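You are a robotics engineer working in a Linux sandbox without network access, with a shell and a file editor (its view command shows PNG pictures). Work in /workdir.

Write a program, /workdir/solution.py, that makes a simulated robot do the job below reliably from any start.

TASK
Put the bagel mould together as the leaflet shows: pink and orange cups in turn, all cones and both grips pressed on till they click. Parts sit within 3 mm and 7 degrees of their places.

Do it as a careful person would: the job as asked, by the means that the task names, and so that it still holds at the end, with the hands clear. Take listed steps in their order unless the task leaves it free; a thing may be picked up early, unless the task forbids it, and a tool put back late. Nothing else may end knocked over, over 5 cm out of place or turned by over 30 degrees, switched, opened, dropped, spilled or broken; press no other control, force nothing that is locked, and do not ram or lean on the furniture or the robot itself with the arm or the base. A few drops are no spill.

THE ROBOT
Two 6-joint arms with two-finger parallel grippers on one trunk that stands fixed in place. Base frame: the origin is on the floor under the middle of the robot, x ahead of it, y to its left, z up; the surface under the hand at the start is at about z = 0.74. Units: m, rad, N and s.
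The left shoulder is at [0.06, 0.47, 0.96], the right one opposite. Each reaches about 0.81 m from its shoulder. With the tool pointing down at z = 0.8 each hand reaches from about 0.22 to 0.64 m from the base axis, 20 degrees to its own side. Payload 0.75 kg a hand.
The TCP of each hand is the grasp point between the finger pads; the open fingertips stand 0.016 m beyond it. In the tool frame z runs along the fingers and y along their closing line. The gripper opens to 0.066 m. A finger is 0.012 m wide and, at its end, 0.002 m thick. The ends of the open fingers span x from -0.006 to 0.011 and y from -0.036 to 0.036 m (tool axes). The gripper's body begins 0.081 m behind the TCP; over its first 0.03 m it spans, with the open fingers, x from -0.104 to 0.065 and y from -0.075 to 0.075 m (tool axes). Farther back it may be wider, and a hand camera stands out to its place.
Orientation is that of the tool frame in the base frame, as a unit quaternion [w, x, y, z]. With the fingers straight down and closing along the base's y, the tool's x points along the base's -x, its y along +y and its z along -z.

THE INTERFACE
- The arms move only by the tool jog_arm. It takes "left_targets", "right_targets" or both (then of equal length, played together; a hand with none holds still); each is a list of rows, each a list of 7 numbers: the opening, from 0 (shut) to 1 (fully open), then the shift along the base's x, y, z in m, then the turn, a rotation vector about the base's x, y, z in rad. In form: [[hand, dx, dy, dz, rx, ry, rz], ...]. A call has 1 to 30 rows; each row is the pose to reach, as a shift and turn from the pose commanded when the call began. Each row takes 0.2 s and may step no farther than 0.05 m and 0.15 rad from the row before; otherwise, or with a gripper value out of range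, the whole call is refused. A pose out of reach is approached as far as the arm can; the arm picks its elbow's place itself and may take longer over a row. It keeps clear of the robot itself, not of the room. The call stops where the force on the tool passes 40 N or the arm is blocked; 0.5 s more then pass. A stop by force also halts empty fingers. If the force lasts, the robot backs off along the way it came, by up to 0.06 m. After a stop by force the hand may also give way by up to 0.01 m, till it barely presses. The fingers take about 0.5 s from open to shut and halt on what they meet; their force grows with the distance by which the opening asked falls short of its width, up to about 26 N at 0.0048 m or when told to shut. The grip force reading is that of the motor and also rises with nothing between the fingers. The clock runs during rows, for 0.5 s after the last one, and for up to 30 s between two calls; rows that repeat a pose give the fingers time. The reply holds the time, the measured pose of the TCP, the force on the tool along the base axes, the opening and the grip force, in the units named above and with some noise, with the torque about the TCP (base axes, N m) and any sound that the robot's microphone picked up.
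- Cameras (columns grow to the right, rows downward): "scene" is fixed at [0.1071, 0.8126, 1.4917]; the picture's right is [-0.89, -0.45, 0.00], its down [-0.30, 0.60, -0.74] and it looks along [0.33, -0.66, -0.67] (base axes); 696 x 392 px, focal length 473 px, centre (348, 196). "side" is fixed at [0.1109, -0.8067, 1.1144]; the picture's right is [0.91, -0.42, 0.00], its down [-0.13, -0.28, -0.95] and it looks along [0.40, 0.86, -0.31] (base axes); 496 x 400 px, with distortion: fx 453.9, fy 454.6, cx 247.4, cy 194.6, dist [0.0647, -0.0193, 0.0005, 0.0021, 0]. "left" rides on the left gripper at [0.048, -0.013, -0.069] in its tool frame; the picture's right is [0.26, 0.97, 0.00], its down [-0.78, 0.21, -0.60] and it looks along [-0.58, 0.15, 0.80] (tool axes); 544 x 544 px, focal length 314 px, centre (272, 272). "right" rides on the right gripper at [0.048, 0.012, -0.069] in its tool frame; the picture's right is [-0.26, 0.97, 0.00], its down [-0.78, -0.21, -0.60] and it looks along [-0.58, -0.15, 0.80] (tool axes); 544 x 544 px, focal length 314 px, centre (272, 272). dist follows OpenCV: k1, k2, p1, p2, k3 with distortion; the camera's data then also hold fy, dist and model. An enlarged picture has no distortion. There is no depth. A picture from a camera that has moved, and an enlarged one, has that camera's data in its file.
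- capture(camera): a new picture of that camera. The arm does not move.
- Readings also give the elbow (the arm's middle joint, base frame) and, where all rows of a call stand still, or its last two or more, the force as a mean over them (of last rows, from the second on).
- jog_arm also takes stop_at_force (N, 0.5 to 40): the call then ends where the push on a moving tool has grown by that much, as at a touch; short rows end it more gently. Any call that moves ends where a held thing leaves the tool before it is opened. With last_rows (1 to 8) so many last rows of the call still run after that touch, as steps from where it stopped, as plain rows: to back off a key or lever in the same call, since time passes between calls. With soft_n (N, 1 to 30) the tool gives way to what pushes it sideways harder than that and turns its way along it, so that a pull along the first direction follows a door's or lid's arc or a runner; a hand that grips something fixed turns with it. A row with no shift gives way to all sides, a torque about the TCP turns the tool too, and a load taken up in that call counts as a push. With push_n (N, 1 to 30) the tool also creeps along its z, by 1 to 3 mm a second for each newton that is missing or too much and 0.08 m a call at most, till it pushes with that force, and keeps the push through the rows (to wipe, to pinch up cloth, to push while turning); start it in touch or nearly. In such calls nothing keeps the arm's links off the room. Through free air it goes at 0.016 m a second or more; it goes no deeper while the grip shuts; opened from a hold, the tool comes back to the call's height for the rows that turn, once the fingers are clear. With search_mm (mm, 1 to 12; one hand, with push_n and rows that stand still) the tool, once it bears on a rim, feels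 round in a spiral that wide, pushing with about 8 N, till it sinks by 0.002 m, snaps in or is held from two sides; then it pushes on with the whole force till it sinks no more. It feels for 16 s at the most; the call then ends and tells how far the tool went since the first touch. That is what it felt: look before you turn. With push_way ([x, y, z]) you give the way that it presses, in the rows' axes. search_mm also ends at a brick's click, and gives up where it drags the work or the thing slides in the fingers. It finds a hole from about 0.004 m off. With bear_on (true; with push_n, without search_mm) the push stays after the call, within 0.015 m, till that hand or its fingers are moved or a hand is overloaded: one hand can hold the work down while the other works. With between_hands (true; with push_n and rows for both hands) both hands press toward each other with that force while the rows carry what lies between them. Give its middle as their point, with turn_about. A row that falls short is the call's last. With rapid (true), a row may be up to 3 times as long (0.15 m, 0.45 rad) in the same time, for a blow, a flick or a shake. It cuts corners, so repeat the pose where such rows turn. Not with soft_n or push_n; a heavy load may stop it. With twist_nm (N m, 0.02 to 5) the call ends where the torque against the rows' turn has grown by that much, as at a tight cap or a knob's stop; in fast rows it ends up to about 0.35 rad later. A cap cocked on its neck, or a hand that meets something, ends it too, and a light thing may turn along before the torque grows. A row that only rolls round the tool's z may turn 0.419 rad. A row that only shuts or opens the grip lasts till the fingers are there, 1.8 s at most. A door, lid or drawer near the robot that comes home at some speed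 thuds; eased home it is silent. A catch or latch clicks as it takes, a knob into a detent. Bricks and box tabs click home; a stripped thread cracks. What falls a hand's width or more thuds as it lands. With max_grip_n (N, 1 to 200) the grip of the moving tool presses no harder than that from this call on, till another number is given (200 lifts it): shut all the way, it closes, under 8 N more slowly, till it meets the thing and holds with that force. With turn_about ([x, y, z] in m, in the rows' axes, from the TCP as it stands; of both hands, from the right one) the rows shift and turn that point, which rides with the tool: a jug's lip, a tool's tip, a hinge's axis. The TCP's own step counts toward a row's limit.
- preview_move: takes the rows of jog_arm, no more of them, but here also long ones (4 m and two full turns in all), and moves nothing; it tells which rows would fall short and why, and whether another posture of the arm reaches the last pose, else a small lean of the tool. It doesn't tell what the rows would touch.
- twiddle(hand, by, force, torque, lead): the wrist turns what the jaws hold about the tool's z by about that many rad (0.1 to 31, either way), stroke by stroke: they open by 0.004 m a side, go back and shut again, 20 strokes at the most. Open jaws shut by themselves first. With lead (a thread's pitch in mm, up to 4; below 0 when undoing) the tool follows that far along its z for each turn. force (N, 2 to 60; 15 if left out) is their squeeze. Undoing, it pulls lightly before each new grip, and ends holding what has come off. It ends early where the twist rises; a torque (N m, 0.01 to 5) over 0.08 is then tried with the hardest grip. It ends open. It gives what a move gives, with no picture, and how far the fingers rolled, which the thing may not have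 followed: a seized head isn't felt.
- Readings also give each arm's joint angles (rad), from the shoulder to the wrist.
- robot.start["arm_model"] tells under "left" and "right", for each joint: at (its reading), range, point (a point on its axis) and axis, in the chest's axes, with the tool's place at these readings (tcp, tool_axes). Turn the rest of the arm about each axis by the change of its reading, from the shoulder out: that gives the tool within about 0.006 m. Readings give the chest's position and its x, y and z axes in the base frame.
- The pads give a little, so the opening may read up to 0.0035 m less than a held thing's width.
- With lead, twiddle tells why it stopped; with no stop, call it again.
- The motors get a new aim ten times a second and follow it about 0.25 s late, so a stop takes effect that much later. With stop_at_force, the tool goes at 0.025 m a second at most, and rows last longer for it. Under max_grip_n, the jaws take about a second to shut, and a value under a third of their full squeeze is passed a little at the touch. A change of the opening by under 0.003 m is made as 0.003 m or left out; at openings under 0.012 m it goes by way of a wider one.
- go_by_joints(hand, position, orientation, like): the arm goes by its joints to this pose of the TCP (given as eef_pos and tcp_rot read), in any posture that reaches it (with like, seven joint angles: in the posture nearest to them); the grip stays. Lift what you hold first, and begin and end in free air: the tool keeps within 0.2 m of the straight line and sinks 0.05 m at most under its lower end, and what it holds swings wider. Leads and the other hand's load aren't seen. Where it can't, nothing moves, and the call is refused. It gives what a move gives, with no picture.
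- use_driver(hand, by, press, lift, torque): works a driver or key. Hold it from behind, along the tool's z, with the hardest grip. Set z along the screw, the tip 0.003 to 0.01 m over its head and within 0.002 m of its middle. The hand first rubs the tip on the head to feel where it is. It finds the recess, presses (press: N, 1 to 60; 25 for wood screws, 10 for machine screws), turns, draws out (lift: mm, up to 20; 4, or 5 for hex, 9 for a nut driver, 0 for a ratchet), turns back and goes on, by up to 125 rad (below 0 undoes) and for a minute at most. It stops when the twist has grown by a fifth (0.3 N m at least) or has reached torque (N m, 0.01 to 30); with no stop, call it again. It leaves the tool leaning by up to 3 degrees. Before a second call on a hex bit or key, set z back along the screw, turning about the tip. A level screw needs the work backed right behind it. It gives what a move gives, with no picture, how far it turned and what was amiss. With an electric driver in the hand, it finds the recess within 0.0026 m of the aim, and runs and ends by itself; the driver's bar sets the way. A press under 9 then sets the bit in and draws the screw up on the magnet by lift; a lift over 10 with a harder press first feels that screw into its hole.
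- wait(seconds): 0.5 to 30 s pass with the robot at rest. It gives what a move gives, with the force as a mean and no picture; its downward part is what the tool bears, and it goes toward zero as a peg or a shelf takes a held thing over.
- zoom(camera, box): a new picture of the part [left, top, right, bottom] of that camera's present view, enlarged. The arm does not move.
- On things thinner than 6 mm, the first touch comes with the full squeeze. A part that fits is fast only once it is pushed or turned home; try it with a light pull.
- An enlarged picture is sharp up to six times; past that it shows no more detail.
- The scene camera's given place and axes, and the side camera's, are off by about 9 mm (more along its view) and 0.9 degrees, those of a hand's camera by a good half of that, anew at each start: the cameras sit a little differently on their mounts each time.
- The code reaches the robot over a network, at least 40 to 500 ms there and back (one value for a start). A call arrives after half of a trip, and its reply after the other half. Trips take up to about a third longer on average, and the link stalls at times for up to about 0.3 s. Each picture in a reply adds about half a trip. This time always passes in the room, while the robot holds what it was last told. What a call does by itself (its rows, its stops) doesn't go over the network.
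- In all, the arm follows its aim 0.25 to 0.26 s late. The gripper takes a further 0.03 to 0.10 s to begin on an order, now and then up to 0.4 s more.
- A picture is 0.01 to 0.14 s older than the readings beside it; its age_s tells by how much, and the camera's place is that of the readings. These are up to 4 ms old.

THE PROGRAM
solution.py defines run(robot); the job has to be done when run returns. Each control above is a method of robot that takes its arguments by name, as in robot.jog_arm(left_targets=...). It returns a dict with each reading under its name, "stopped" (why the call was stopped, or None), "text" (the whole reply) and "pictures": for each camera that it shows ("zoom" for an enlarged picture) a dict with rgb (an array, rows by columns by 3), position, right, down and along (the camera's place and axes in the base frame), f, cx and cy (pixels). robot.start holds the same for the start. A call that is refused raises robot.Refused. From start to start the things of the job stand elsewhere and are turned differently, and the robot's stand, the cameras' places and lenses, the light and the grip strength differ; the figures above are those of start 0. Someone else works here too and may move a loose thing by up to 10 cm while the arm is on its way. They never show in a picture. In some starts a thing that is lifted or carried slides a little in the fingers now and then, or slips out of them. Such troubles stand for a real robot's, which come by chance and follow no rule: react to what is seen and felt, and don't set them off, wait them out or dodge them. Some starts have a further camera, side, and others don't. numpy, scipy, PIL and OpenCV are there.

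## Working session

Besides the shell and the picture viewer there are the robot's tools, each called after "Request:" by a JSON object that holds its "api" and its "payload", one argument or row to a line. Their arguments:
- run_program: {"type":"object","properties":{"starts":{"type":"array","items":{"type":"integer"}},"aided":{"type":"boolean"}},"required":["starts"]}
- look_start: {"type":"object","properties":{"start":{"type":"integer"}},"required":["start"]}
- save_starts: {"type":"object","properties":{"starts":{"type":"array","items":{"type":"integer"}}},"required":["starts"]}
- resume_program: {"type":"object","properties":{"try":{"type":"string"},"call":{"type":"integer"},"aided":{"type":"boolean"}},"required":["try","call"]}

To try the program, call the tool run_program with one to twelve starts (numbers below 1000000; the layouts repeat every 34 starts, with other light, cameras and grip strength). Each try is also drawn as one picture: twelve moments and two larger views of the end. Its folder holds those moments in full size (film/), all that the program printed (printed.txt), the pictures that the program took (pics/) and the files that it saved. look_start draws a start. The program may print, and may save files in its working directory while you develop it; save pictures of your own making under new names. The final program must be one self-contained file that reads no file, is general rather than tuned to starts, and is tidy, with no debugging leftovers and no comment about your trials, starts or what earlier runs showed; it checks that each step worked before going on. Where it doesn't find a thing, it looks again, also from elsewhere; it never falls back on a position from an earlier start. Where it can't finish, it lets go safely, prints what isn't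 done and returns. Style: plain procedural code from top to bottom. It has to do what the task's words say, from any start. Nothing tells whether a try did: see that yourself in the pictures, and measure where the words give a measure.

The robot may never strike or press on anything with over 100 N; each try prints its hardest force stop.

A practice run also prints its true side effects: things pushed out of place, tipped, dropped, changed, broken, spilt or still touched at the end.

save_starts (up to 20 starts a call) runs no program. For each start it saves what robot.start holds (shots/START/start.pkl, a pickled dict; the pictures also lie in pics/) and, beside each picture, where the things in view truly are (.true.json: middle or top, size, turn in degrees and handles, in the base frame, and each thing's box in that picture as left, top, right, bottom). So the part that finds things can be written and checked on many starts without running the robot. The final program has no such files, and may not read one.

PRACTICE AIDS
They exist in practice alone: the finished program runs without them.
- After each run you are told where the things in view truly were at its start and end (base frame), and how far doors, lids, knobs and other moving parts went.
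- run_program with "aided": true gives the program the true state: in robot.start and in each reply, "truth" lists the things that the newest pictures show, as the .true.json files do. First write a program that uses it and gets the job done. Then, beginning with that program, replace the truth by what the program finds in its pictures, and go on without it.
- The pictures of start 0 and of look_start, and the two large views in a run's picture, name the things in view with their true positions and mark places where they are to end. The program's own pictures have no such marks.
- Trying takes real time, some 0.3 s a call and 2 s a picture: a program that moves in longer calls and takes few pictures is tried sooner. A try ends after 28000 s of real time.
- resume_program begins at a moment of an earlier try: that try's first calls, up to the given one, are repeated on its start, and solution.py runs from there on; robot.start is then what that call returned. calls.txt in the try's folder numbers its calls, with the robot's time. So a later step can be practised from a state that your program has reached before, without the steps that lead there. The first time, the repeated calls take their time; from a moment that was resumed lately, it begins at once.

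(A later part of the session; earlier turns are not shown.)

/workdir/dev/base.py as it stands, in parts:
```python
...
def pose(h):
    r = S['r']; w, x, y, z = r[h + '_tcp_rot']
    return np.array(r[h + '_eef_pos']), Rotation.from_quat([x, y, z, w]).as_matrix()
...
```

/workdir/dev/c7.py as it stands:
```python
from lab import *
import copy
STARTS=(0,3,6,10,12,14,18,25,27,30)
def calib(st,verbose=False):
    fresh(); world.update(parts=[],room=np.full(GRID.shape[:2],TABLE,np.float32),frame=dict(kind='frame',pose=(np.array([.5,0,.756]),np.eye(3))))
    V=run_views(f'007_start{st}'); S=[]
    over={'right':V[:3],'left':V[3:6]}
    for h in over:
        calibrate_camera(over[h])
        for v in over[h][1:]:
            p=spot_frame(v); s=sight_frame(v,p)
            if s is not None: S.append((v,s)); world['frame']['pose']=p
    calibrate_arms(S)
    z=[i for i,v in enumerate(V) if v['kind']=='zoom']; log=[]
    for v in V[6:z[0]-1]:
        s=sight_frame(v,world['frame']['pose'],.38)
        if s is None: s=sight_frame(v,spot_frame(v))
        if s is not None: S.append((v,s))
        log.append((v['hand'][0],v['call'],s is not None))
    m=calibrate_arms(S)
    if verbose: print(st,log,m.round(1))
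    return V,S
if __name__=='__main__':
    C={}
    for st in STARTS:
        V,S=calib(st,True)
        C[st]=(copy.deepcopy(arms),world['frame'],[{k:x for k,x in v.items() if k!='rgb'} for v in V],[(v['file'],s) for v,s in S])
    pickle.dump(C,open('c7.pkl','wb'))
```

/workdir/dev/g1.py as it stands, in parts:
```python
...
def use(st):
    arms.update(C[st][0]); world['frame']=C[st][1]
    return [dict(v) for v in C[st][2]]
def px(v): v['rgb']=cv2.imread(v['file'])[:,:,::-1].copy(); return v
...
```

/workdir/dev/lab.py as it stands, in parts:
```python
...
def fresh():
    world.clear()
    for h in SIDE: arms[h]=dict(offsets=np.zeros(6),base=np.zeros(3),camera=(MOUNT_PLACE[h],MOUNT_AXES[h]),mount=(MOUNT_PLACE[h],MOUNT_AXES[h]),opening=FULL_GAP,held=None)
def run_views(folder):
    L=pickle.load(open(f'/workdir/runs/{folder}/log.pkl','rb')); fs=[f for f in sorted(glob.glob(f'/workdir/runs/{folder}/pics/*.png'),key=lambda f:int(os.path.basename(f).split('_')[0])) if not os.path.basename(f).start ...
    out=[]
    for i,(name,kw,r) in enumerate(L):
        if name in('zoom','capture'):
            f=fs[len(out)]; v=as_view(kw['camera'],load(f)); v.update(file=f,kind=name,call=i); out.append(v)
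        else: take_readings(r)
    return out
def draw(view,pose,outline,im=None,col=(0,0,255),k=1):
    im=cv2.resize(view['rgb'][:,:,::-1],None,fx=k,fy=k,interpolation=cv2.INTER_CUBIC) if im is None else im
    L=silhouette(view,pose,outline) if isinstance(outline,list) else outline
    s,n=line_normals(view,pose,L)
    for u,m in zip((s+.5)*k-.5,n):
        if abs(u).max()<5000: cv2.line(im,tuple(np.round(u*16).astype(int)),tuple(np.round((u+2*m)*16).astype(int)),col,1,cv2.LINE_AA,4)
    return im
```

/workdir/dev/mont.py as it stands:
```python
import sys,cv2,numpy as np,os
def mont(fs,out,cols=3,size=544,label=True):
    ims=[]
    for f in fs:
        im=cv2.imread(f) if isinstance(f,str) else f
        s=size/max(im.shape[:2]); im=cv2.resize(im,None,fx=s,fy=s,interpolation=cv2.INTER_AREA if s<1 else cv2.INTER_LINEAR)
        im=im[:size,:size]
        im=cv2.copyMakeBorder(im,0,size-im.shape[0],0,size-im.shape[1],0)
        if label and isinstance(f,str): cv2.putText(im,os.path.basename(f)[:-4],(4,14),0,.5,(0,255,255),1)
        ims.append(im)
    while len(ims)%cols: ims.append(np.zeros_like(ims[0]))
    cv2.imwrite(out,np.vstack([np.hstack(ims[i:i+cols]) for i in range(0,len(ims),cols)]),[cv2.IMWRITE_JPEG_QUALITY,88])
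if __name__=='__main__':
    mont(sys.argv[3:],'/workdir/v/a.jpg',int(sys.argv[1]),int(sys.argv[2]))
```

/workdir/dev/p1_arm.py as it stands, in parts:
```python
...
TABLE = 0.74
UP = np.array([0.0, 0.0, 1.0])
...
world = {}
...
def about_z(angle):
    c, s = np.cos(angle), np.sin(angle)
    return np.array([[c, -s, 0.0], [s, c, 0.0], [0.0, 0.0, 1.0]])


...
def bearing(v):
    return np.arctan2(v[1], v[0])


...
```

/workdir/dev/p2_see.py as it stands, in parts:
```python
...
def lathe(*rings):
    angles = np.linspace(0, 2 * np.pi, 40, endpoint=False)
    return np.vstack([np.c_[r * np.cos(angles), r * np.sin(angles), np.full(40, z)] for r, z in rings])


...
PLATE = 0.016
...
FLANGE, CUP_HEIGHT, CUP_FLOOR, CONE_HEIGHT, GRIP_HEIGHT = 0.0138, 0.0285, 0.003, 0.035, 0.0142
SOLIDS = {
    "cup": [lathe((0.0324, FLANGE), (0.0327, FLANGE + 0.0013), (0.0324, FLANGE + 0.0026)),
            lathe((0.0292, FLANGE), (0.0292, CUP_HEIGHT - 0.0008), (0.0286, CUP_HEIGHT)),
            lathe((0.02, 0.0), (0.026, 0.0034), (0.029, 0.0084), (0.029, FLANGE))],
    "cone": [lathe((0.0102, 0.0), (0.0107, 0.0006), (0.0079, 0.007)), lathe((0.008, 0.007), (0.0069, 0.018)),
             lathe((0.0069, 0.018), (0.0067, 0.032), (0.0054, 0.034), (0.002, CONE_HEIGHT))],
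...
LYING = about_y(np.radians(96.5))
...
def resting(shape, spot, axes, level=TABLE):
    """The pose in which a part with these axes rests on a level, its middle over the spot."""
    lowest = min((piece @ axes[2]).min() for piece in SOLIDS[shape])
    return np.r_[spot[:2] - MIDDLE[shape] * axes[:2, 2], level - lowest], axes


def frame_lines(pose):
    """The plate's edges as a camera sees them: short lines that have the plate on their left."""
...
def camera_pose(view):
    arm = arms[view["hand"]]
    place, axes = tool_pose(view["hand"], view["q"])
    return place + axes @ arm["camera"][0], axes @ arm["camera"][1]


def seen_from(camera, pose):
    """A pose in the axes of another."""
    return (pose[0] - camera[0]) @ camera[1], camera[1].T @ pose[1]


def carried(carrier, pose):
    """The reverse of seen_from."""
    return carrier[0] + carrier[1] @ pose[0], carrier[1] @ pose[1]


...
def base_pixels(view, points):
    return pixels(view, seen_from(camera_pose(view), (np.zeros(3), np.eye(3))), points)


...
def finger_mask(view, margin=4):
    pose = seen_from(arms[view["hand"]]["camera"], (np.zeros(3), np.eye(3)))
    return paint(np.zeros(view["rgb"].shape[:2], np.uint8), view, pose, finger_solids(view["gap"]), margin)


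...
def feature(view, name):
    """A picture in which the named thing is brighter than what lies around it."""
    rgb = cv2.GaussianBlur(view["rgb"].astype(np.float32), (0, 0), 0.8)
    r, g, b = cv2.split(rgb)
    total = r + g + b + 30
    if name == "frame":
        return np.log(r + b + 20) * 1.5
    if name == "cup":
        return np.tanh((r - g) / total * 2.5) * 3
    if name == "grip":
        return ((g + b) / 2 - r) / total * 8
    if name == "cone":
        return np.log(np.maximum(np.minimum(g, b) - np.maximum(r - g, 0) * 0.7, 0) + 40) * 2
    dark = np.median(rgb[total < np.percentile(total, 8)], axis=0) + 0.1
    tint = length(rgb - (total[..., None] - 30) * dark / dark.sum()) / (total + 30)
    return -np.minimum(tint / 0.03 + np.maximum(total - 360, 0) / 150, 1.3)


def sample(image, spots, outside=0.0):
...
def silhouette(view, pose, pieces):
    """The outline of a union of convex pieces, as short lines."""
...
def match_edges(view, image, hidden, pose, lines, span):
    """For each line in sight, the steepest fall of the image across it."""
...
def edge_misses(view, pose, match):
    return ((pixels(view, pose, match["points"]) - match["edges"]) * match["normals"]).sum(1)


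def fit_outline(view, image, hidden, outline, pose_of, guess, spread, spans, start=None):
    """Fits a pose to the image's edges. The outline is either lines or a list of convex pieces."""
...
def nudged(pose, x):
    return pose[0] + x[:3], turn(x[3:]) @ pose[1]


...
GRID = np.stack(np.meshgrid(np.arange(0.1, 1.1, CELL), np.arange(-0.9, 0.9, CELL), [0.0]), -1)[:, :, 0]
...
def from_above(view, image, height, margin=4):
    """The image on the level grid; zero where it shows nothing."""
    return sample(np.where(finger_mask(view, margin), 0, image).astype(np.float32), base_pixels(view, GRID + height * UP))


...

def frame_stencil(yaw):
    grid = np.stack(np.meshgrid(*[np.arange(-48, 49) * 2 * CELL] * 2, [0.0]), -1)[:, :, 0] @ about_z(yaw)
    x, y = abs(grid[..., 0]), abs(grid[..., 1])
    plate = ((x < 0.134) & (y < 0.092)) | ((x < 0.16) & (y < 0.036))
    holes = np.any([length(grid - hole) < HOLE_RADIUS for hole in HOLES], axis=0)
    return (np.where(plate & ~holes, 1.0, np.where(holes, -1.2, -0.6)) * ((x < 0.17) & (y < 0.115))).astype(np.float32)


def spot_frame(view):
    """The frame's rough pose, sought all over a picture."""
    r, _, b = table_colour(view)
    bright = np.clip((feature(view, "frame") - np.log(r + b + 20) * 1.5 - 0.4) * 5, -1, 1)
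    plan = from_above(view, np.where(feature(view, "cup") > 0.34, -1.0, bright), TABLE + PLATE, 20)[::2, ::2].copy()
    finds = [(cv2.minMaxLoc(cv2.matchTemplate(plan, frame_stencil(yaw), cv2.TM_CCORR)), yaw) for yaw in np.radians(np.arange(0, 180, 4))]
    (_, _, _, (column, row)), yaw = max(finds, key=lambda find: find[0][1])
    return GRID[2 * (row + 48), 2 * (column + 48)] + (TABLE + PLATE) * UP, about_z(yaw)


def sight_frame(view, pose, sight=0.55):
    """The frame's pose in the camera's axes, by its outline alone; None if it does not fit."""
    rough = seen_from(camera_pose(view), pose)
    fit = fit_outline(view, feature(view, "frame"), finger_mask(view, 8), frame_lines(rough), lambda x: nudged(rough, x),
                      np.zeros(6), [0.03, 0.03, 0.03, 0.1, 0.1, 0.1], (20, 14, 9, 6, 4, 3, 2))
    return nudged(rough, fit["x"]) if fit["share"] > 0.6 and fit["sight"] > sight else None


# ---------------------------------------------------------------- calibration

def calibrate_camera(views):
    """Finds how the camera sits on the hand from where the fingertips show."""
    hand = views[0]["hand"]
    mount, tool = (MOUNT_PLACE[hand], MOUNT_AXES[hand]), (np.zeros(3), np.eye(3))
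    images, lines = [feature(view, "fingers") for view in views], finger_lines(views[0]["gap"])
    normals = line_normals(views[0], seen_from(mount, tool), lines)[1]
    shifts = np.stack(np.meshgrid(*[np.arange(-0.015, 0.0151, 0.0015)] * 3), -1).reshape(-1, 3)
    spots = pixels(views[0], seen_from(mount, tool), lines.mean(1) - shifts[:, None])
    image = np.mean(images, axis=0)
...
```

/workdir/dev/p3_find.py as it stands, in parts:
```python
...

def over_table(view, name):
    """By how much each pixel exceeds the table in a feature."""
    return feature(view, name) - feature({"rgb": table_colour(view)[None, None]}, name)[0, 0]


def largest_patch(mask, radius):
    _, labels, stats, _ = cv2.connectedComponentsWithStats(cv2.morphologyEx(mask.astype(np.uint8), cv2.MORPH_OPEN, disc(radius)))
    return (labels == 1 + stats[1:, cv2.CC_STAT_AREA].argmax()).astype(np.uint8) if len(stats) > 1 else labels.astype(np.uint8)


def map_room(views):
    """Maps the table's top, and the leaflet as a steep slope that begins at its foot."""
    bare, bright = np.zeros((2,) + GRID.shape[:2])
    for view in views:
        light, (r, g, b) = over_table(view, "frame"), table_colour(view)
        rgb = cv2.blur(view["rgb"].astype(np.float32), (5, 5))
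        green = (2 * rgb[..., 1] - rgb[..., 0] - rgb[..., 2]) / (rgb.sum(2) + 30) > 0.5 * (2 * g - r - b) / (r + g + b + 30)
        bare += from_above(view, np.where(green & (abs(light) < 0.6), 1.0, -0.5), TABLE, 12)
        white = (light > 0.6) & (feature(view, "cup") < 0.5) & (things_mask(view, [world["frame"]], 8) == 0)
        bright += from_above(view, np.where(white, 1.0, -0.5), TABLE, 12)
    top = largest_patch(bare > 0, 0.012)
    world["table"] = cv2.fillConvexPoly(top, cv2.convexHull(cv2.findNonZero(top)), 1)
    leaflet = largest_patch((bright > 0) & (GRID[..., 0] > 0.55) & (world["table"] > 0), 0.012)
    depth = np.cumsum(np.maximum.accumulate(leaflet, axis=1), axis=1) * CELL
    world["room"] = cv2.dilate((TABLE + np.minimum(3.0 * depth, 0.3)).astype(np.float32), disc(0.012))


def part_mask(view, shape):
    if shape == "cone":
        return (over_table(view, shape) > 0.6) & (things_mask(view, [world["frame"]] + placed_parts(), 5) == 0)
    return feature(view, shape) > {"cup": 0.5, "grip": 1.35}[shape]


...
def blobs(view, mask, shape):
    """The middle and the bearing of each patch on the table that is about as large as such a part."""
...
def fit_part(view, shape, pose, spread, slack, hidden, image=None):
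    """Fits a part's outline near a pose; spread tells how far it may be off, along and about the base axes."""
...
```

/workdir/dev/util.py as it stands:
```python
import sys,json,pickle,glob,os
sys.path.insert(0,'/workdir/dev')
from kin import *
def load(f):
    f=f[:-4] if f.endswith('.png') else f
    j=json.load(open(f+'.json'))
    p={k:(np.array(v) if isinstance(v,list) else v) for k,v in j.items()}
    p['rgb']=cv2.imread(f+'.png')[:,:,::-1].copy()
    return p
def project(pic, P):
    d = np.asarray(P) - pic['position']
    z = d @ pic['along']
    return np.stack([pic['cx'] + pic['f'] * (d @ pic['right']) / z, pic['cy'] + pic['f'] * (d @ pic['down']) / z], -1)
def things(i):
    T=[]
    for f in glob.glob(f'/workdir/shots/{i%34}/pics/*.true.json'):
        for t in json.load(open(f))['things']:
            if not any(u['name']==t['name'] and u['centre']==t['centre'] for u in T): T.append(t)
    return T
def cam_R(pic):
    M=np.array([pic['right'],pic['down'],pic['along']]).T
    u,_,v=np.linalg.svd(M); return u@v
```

View /workdir/v/a.jpg

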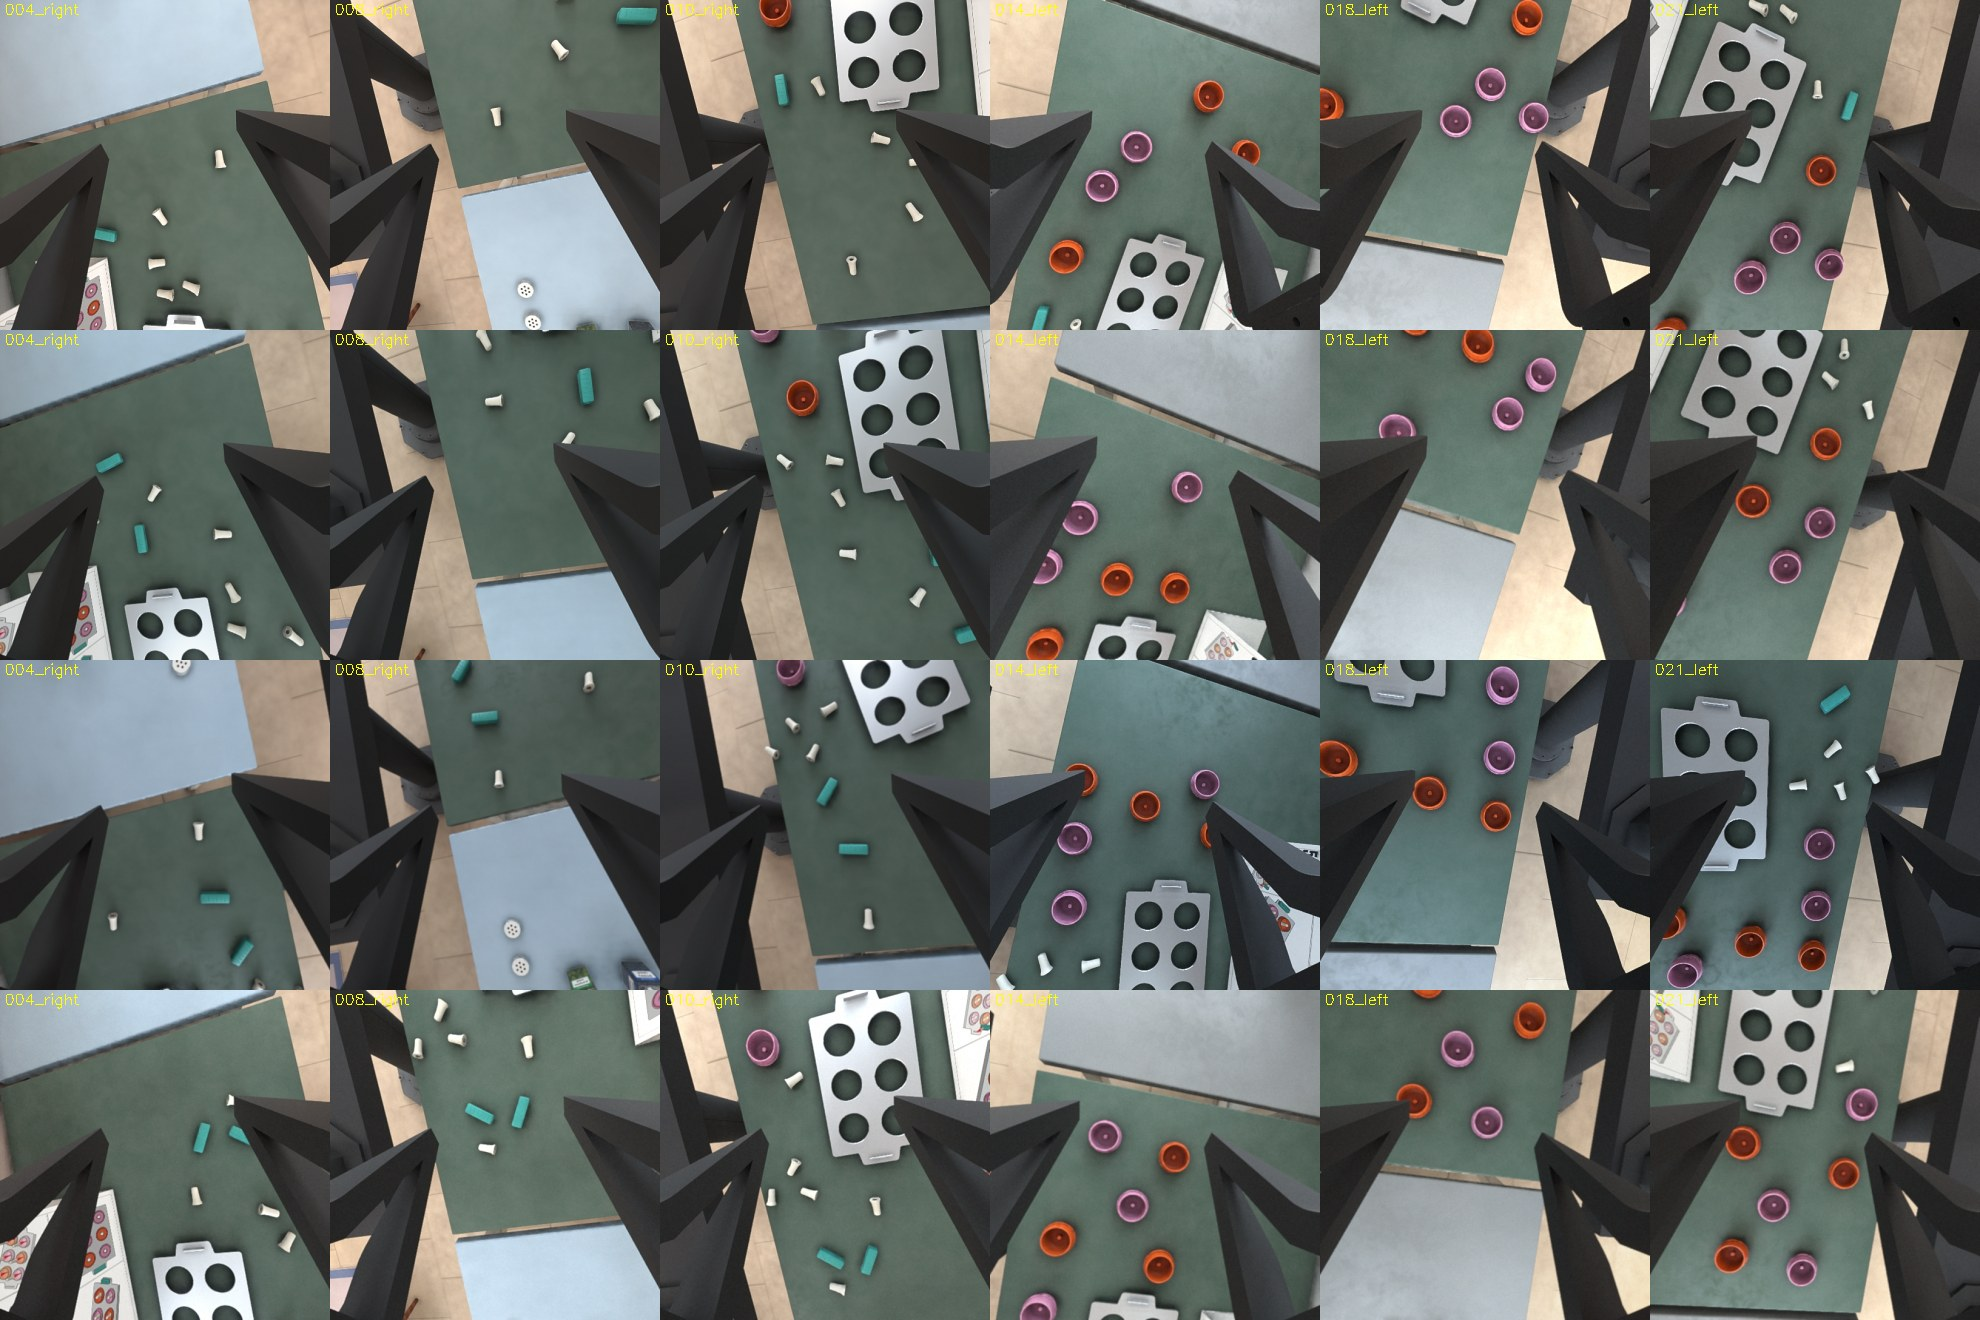

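```bash
cd /workdir/dev; cat > g8.py <<'E'
from lab import *
fresh(); V=run_views('007_start0'); ims=[]
for h,vs in (('right',V[:3]),('left',V[3:6])):
    print(calibrate_camera(vs))
    for v in vs:
        p=spot_frame(v); rough=seen_from(camera_pose(v),p)
        f=fit_outline(v,feature(v,"frame"),finger_mask(v,8),frame_lines(rough),lambda x:nudged(rough,x),np.zeros(6),[.03,.03,.03,.1,.1,.1],(20,14,9,6,4,3,2))
        print(p[0].round(3),round(f['share'],2),round(f['sight'],2),f['x'].round(3)); ims.append(draw(v,nudged(rough,f['x']),frame_lines(rough)))
mont(ims,'/workdir/v/a.jpg',3,450)
E
python3 g8.py
```

```text
0.9167241787145467
[ 0.46  -0.612  0.756] 0.08 0.98 [ 0.011  0.02   0.016  0.012 -0.011  0.053]
[ 0.404 -0.672  0.756] 0.18 1.0 [-0.001 -0.003  0.007  0.04  -0.031  0.026]
[0.616 0.036 0.756] 0.62 0.7 [-0.003  0.004 -0.007  0.034 -0.014 -0.018]
0.7788487425559538
[0.576 0.088 0.756] 0.95 0.63 [-0.001  0.005  0.006  0.022 -0.012  0.027]
[0.32  0.092 0.756] 0.19 0.36 [ 0.001 -0.001  0.     0.041  0.084  0.043]
[0.576 0.076 0.756] 0.94 0.66 [-0.001 -0.001  0.003 -0.007  0.01  -0.021]
```

View /workdir/v/a.jpg

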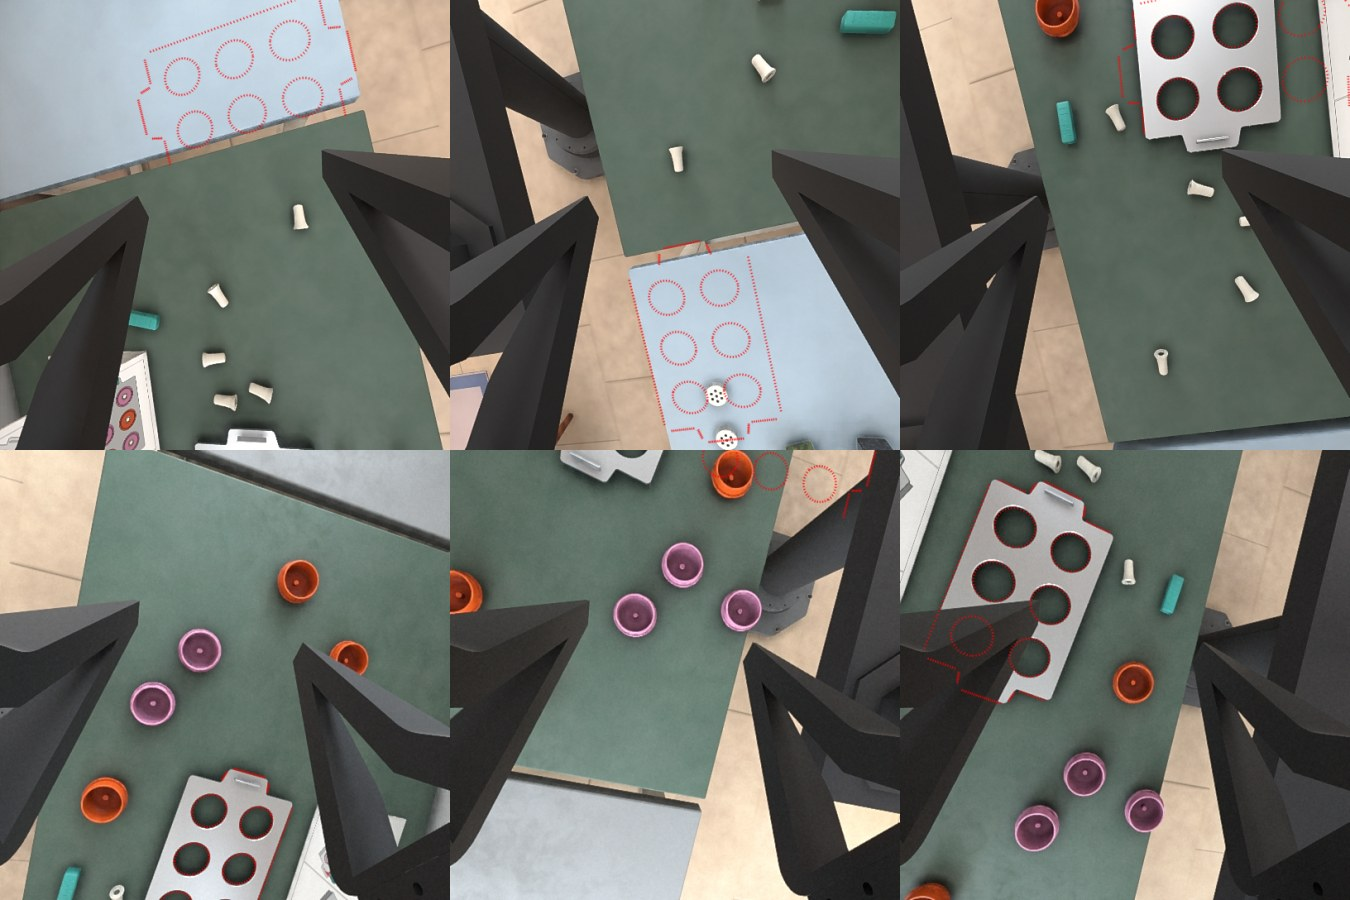

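```bash
cd /workdir/dev; python3 - <<'E'
s=open('p2_see.py').read()
a=s.index("def spot_frame"); b=s.index("# ---------------------------------------------------------------- calibration")
s=s[:a]+'''def spot_frame(view):
    """The frame's pose in the camera's axes, sought all over a picture; None if it does not show."""
    bright = np.where(feature(view, "cup") > 0.4, -1.0, np.clip((over_table(view, "frame") - 0.4) * 5, -1, 1))
    plan = from_above(view, bright, TABLE + PLATE, 20)[::2, ::2].copy()
    finds = [(cv2.minMaxLoc(cv2.matchTemplate(plan, frame_stencil(yaw), cv2.TM_CCORR)), yaw) for yaw in np.radians(np.arange(0, 180, 4))]
    for _ in range(2):
        (_, _, _, (column, row)), yaw = max(finds, key=lambda find: find[0][1])
        sighted = sight_frame(view, (GRID[2 * (row + 48), 2 * (column + 48)] + (TABLE + PLATE) * UP, about_z(yaw)), 0.55)
        if sighted is not None:
            return sighted
        finds = [find for find in finds if abs(np.sin(find[1] - yaw)) > 0.5]
    return None


def sight_frame(view, pose, sight):
    """The frame's pose in the camera's axes, by its outline alone; None if it does not fit."""
    rough = seen_from(camera_pose(view), pose)
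    fit = fit_outline(view, feature(view, "frame"), finger_mask(view, 8), frame_lines(rough), lambda x: nudged(rough, x),
                      np.zeros(6), [0.03, 0.03, 0.03, 0.1, 0.1, 0.1], (20, 14, 9, 6, 4, 3, 2))
    return nudged(rough, fit["x"]) if fit["share"] > 0.72 and fit["sight"] > sight else None


def level_pose(pose):
    """A frame pose laid flat on the table."""
    return np.r_[pose[0][:2], TABLE + PLATE], about_z(bearing(pose[1][:, 0]))


'''+s[b:]
t=open('p3_find.py').read()
a=t.index("def over_table"); b=t.index("def largest_patch")
s=s.replace("def frame_stencil",t[a:b]+"def frame_stencil"); open('p3_find.py','w').write(t[:a]+t[b:])
open('p2_see.py','w').write(s)
s=open('c7.py').read()
s=s.replace("""p=spot_frame(v); s=sight_frame(v,p)
            if s is not None: S.append((v,s)); world['frame']['pose']=p""","""s=spot_frame(v)
            if s is not None: S.append((v,s)); world['frame']['pose']=level_pose(carried(camera_pose(v),s))""").replace("s=sight_frame(v,spot_frame(v))","s=spot_frame(v)").replace("over[h][1:]","over[h]")
open('c7.py','w').write(s)
E
timeout 300 python3 c7.py > /tmp/o; sed 's/(.l., [0-9]*, True)/L/g; s/(.r., [0-9]*, True)/R/g' /tmp/o;  timeout 500 python3 g7.py | cut -c1-600
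```

```text
0 [L, L, L, R] [1.  2.5 1.2 0.6 0.9 0.6 0.7]
3 [L, L, L, L, L, R, R] [1.  2.7 1.3 1.5 0.6 1.1 0.5 0.6 1.3 0.9]
6 [L, L, R, R, R, R, R] [6.9 1.1 1.5 1.1 0.6 1.3 0.6 0.7 0.5 0.5]
10 [L, R, R] [0.9 0.5 0.4 0.8 1. ]
12 [L, L, L, L, L, R, R] [1.8 4.2 0.7 0.5 0.6 0.3 0.5 0.7 1.2 1.3]
14 [L, L, L, L, L, R] [2.9 0.6 0.5 0.9 1.2 0.4 0.8 0.3]
18 [L, L, L, L, R, R, R, R] [2.  0.9 0.7 0.6 1.  0.7 0.9 0.9 0.8 0.3]
25 [L, R, R, R, R, R] [3.8 1.  1.7 1.2 1.  0.7 0.5 0.4 0.6]
27 [L, L, R, R, R, R, R] [1.5 2.1 0.8 0.9 0.9 0.5 0.2 0.6 0.6]
30 [L, L, L, L, L, R, R, R, R, R] [0.5 1.  1.  0.4 0.4 0.6 1.3 0.8 0.6 0.4 0.4 1. ]
0 seen 12 n 32 err [3.2 6.7] merit [0.37 0.64 0.89] [] 4
3 seen 12 n 49 err [2.8 6.1] merit [0.42 0.58 0.85] [(0, 'cone', [0.49, -0.07], np.float64(0.51))] 5
6 seen 9 n 45 err [ 3.8 11.7] merit [0.4  0.52 0.74] [(0, 'dir', 0, 169), (15, 'cone', [0.32, -0.17], np.float64(0.54)), (15, 'grip', [0.35, -0.19], np.float64(0.49))] 5
10 seen 10 n 31 err [3.8 9. ] merit [0.42 0.55 0.85] [(1, 'dir', 1, 77), (2, 'dir', 0, 171)] 4
12 seen 12 n 46 err [3.5 7.9] merit [0.33 0.54 0.78] [(0, 'dir', 0, -174), (0, 'cone', [0.25, -0.1], np.float64(0.39)), (12, 'cone', [0.33, 0.04], np.float64(0.42))] 7
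14 seen 12 n 47 err [ 3.5 13.9] merit [0.46 0.54 0.83] [(1, 'cone', [0.4, -0.07], np.float64(0.5)), (3, 'cone', [0.91, 0.45], np.float64(0.43))] 6
18 seen 11 n 41 err [2.8 8.2] merit [0.5  0.54 0.78] [] 7
25 seen 11 n 36 err [ 2.9 11.1] merit [0.36 0.57 0.84] [(1, 'dir', 0, -176), (13, 'cone', [0.41, -0.33], np.float64(0.67)), (18, 'pink', [0.54, 0.38], np.float64(0.61))] 5
27 seen 10 n 36 err [ 3.3 13.6] merit [0.36 0.59 0.8 ] [(2, 'dir', 0, -177), (14, 'cone', [0.36, -0.01], np.float64(0.33))] 5
30 seen 7 n 45 err [3.8 7.8] merit [0.47 0.64 0.91] [(22, 'cone', [0.34, -0.25], np.float64(0.88))] 6
```

View /workdir/v/a.jpg

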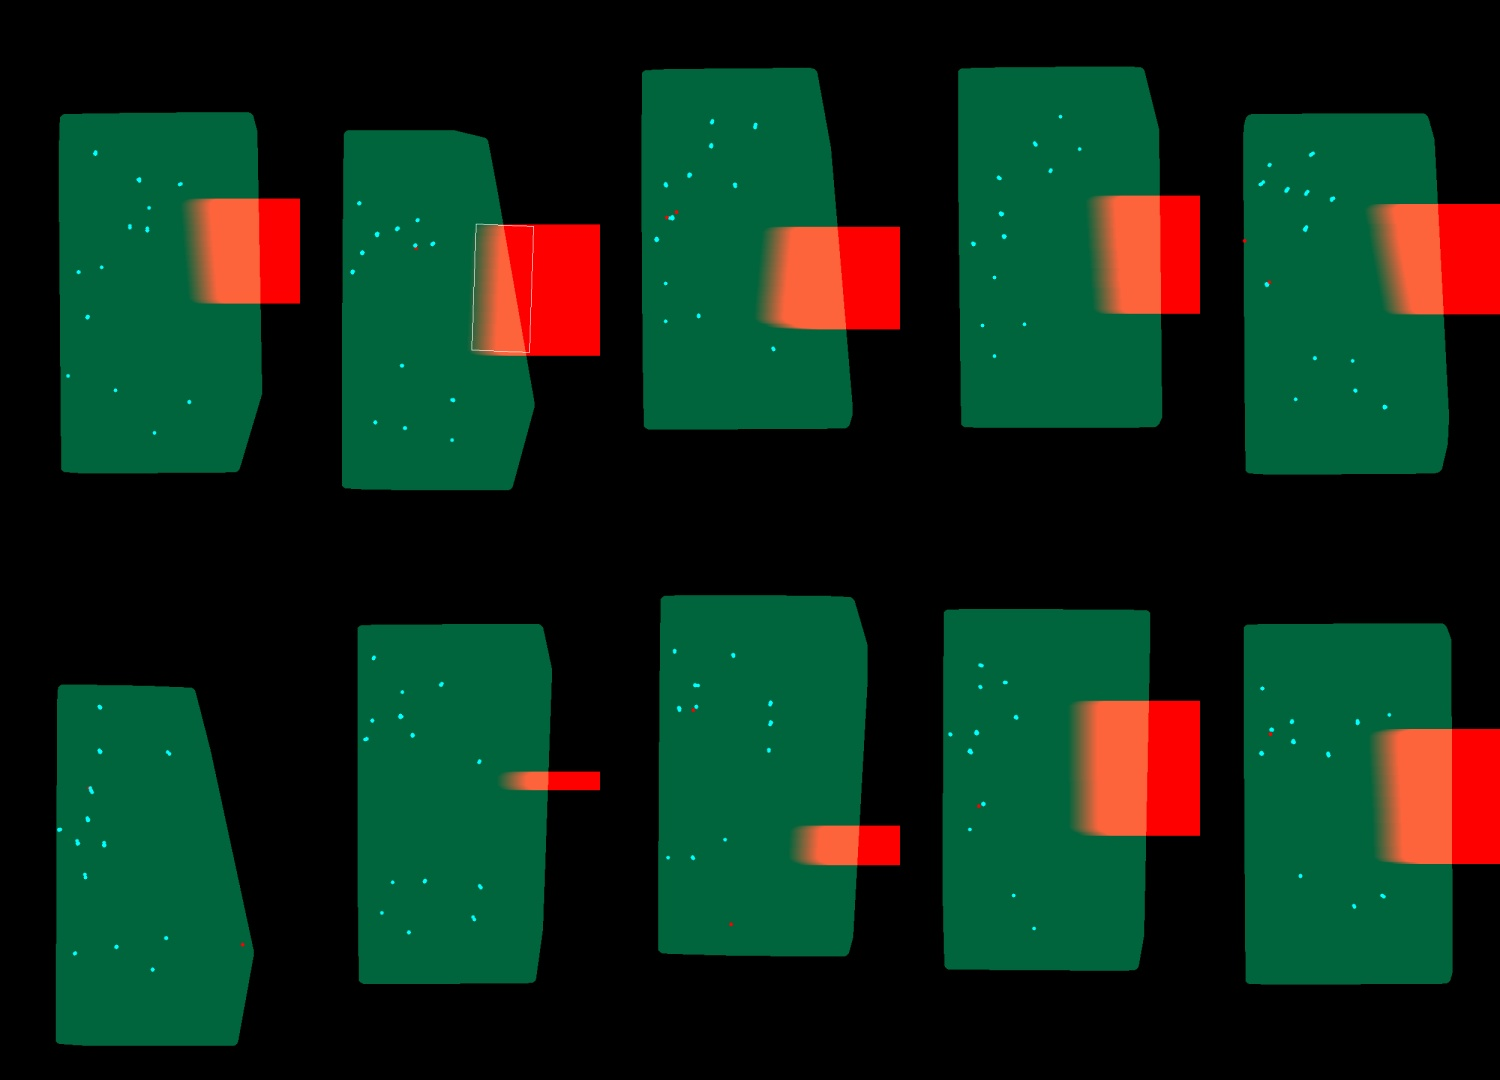

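```bash
cd /workdir/dev; cat > g9.py <<'E'
from g1 import *
ims=[]
for st in (30,6,10,27):
    V=[px(v) for v in use(st) if v['kind']=='capture']; world['seats']=[]; world['parts']=[]; map_room(V[:6])
    for v in (V[0],V[3],V[5]):
        im=v['rgb'][:,:,::-1].copy()
        for shape,col in (('cup',(255,255,0)),('cone',(0,0,255)),('grip',(0,255,255))):
            m=part_mask(v,shape).astype(np.uint8); im[(m>0)&(cv2.erode(m,None)==0)]=col
            for spot,yaw in blobs(v,m,shape):
                attitudes = [about_z(yaw)] + ([about_z(yaw) @ LYING, about_z(yaw + np.pi) @ LYING] if shape == "cone" else [])
                fit = max((fit_part(v, shape, resting(shape, spot, axes), [0.006, 0.006, 0.002, 1e-4, 1e-4, 0.3], 0.005, finger_mask(v)) for axes in attitudes), key=lambda fit: fit["share"])
                cv2.putText(im,f"{fit['share']:.2f}/{fit['sight']:.1f}",tuple(base_pixels(v,spot+.75*UP).astype(int)+8),0,.45,(255,255,255),1)
        ims.append(im)
mont(ims,'/workdir/v/a.jpg',4,480)
E
python3 g9.py
```

```text
(no output)
```

View /workdir/v/a.jpg

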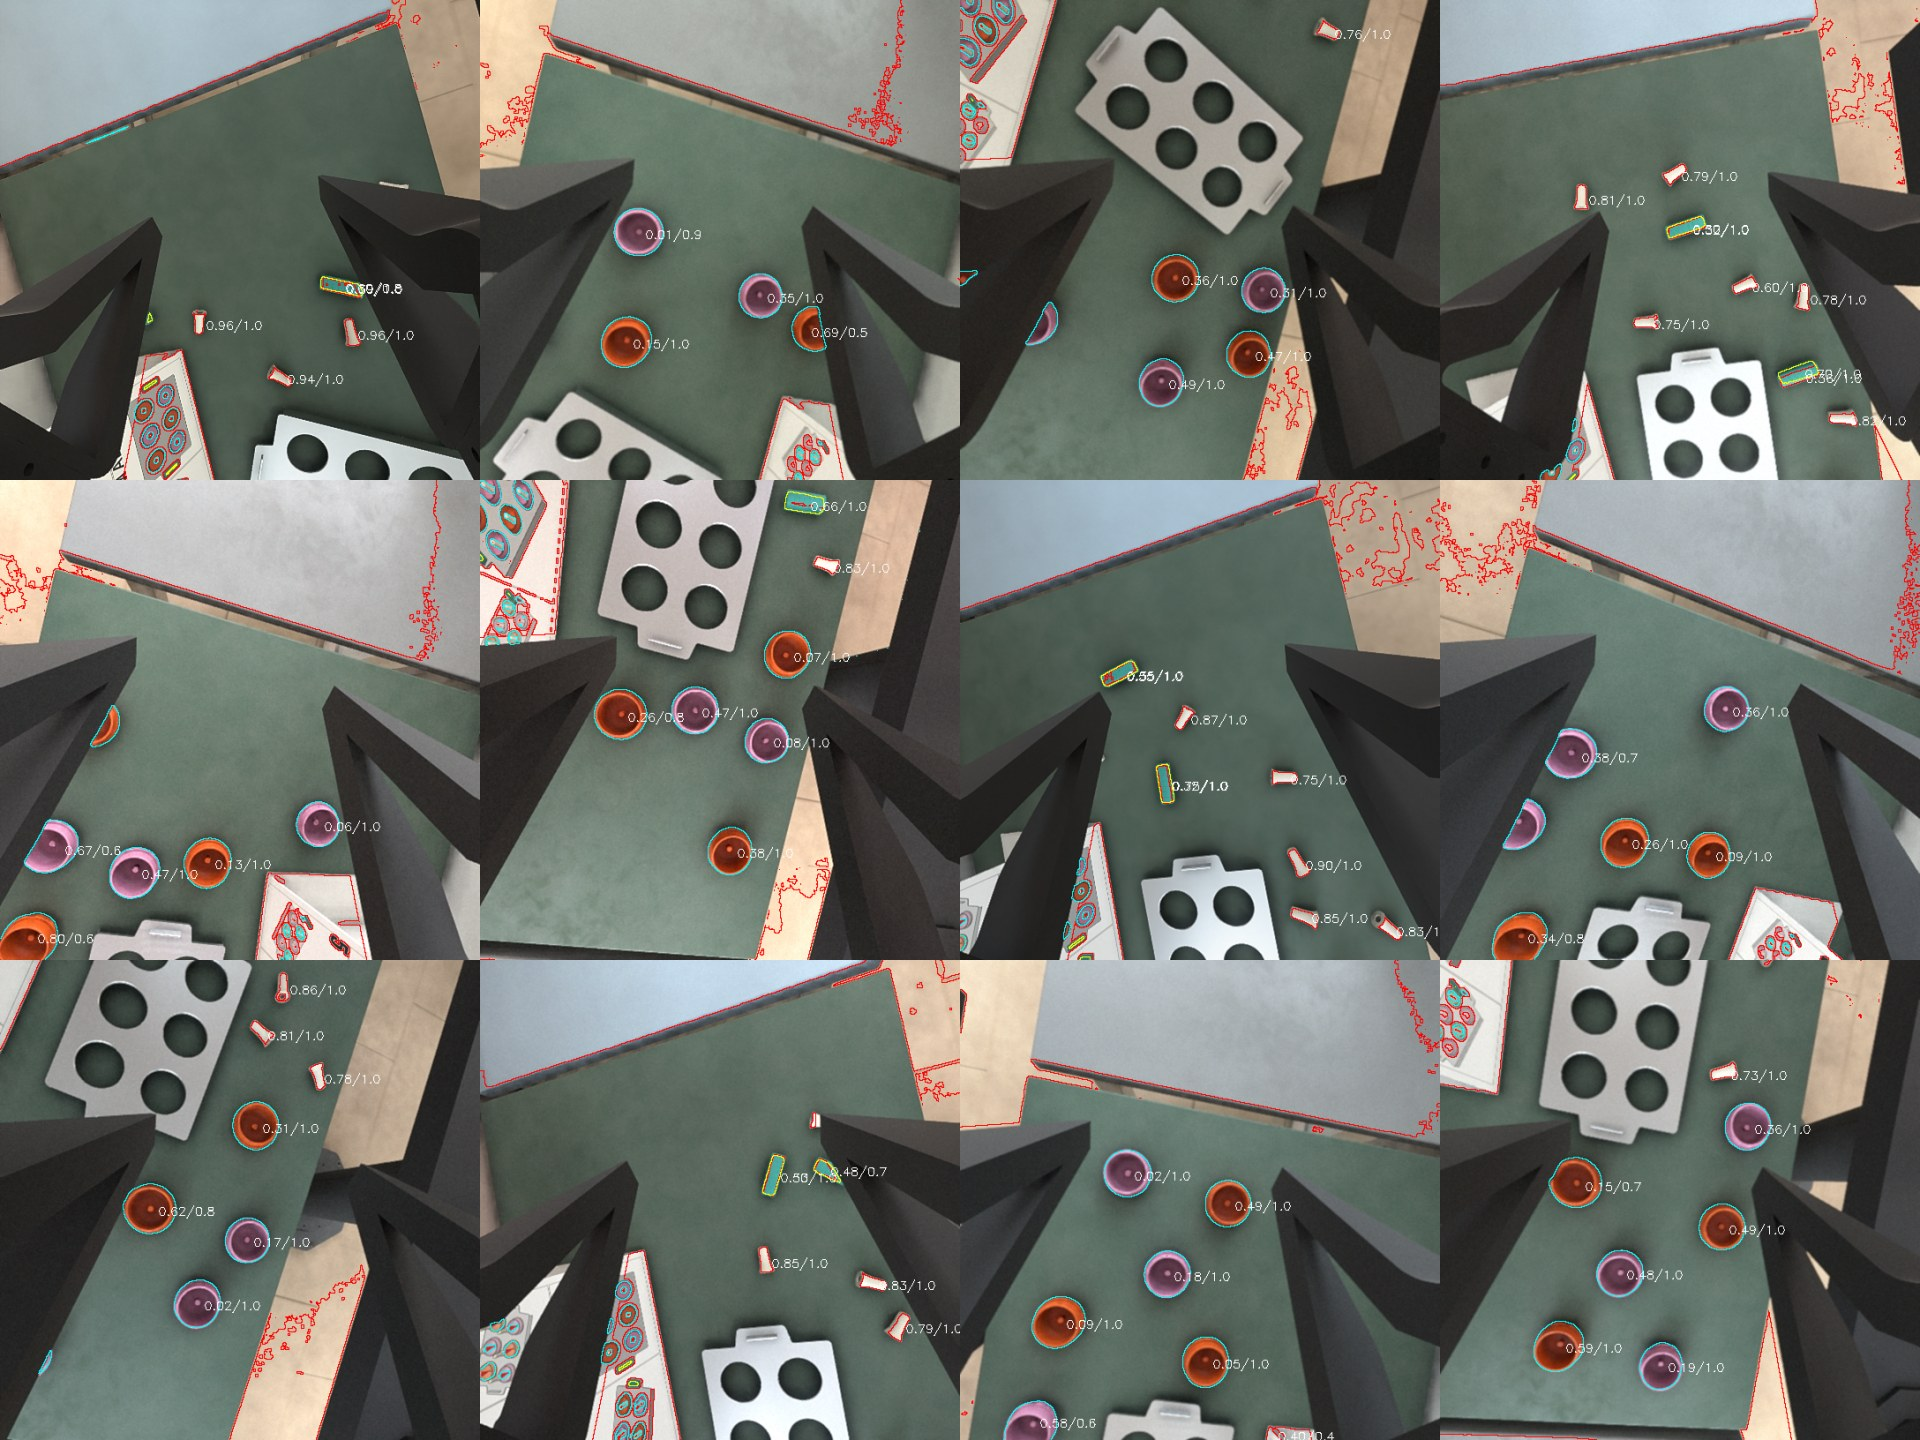

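```bash
cd /workdir/dev; cat > g10.py <<'E'
from g1 import *
for st in (30,6,10,27,3):
    V=[px(v) for v in use(st)]; world['seats']=[]; world['parts']=[]; map_room(V[:6]); out=[]
    for v in V:
        if v['hand']!='left': continue
        for spot,yaw in blobs(v,part_mask(v,'cup'),'cup'):
            f=fit_part(v,'cup',resting('cup',spot,np.eye(3)),[.006,.006,.0001,1e-4,1e-4,1e-4],.005,finger_mask(v)); p=seen_from(camera_pose(v),f['pose'])
            if f['sight']<.9: continue
            r,g,b=cv2.split(cv2.GaussianBlur(v['rgb'].astype(np.float32),(0,0),.8)); o=[p[0][2],v['f']/p[0][2]/1000]
            for im in (feature(v,'cup'),(r-g)/20,r/20):
                m=match_edges(v,im,finger_mask(v),p,silhouette(v,p,SOLIDS['cup']),8); o.append(-np.mean(np.percentile(edge_misses(v,p,m),[25,50,75])))
            out.append(o)
    out=np.array(out)
    for lo,hi in ((0,1),(1,2),(2,4),(4,20)):
        k=(out[:,1]>lo)&(out[:,1]<=hi)
        if k.any(): print(st,'px/mm',out[k,1].mean().round(1),k.sum(),'edge beyond model px',np.median(out[k,2:],0).round(2),'mm',np.median(out[k,2:]/out[k,1:2],0).round(2))
E
python3 g10.py
```

```text
30 px/mm 0.8 14 edge beyond model px [ 1.07  0.23 -0.04] mm [ 1.42  0.3  -0.05]
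30 px/mm 2.4 2 edge beyond model px [-0.85 -0.69 -1.16] mm [-0.36 -0.28 -0.48]
30 px/mm 4.5 2 edge beyond model px [-0.33 -0.95 -1.09] mm [-0.05 -0.19 -0.22]
6 px/mm 0.7 10 edge beyond model px [1.03 0.15 0.01] mm [1.33 0.2  0.01]
6 px/mm 1.2 1 edge beyond model px [ 0.68 -0.28 -0.37] mm [ 0.55 -0.23 -0.3 ]
6 px/mm 2.5 2 edge beyond model px [-0.67 -1.42 -2.01] mm [-0.26 -0.56 -0.81]
6 px/mm 4.8 2 edge beyond model px [-0.55 -2.08 -2.9 ] mm [-0.08 -0.41 -0.59]
10 px/mm 0.7 9 edge beyond model px [1.24 0.4  0.2 ] mm [1.64 0.52 0.26]
10 px/mm 1.3 1 edge beyond model px [-2.63 -0.14 -0.45] mm [-1.99 -0.11 -0.34]
10 px/mm 2.4 2 edge beyond model px [0.1  0.27 0.04] mm [0.03 0.14 0.05]
10 px/mm 4.7 2 edge beyond model px [ 0.23 -0.44 -0.42] mm [ 0.06 -0.08 -0.08]
27 px/mm 0.8 13 edge beyond model px [ 1.07  0.2  -0.1 ] mm [ 1.37  0.27 -0.14]
27 px/mm 1.2 1 edge beyond model px [ 0.88 -0.1  -0.45] mm [ 0.76 -0.09 -0.38]
27 px/mm 2.4 2 edge beyond model px [-0.51 -1.56  0.12] mm [-0.21 -0.64  0.08]
27 px/mm 4.7 2 edge beyond model px [-1.04 -2.41 -1.87] mm [-0.21 -0.5  -0.38]
3 px/mm 0.8 11 edge beyond model px [ 0.85  0.17 -0.8 ] mm [ 1.1   0.22 -1.1 ]
3 px/mm 2.5 2 edge beyond model px [-0.37  0.04 -1.26] mm [-0.15  0.02 -0.51]
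3 px/mm 4.7 2 edge beyond model px [ 0.97 -0.65  0.97] mm [ 0.22 -0.13  0.23]
```

```bash
cd /workdir/dev; python3 - <<'E'
s=open('p2_see.py').read()
a=s.index('    if name == "cup":'); b=s.index("    dark = np.median")
s=s[:a]+'''    if name == "cone":
        return np.log(np.maximum(np.minimum(g, b) - 0.7 * abs(r - g), 0) + 40) * 2
    if name in ("cup", "grip"):
        return (r - g if name == "cup" else (g + b) / 2 - r) / 40
    if name in ("red", "teal"):
        return (r - g if name == "red" else (g + b) / 2 - r) / total
'''+s[b:]
s=s.replace('feature(view, "cup") > 0.4,','feature(view, "red") > 0.055,')
s=s.replace("lathe((0.0324, FLANGE), (0.0327, FLANGE + 0.0013), (0.0324, FLANGE + 0.0026))","lathe((0.0321, FLANGE), (0.0324, FLANGE + 0.0013), (0.0321, FLANGE + 0.0026))").replace("lathe((0.0292, FLANGE), (0.0292, CUP_HEIGHT - 0.0008), (0.0286, CUP_HEIGHT))","lathe((0.029, FLANGE), (0.029, CUP_HEIGHT - 0.0008), (0.0284, CUP_HEIGHT))").replace("(0.029, 0.0084), (0.029, FLANGE))]","(0.0288, 0.0084), (0.0288, FLANGE))]")
open('p2_see.py','w').write(s)
s=open('p3_find.py').read()
s=s.replace('(feature(view, "cup") < 0.5)','(feature(view, "red") < 0.067)').replace('''feature(view, shape) > {"cup": 0.5, "grip": 1.35}[shape]''','''feature(view, "red") > 0.067 if shape == "cup" else feature(view, "teal") > 0.17''')
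open('p3_find.py','w').write(s)
E
timeout 500 python3 g7.py | cut -c1-500 | sed 's/np.float64//g'
```

```text
0 seen 13 n 40 err [2.3 6.6] merit [0.6  0.65 0.87] [(3, 'grip', [0.36, 0.02], (0.47)), (9, 'cone', [0.85, 0.2], (0.54))] 4
3 seen 13 n 52 err [2.6 6.1] merit [0.57 0.63 0.85] [] 4
6 seen 14 n 57 err [ 3.1 12.1] merit [0.44 0.62 0.8 ] [(0, 'dir', 0, -176), (15, 'grip', [0.35, -0.19], (0.56))] 4
10 seen 14 n 39 err [3.7 9.1] merit [0.43 0.56 0.8 ] [(1, 'dir', 1, 90), (2, 'dir', 0, 172), (3, 'cone', [0.69, 0.52], (0.55))] 4
12 seen 13 n 56 err [2.5 7.9] merit [0.34 0.64 0.83] [(0, 'dir', 0, -174), (0, 'cone', [0.25, -0.1], (0.39))] 5
14 seen 13 n 54 err [ 3.  13.4] merit [0.45 0.7  0.84] [(1, 'grip', [0.4, -0.08], (0.51)), (3, 'cone', [0.91, 0.45], (0.46))] 4
18 seen 13 n 51 err [2.5 7.4] merit [0.42 0.62 0.88] [(4, 'cone', [0.37, 0.58], (0.59)), (6, 'cone', [0.29, 0.15], (0.32))] 6
25 seen 14 n 51 err [ 3.  14.1] merit [0.46 0.6  0.81] [(13, 'dir', 0, -167)] 5
27 seen 14 n 53 err [ 3.3 13.7] merit [0.32 0.6  0.8 ] [(2, 'dir', 0, -176), (3, 'cone', [0.41, 0.54], (0.51)), (3, 'cone', [0.68, 0.54], (0.63)), (14, 'dir', 0, -74)] 5
30 seen 12 n 54 err [3.4 7.8] merit [0.53 0.67 0.89] [(1, 'grip', [0.72, -0.32], (0.45)), (18, 'dir', 0, -21)] 5
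```

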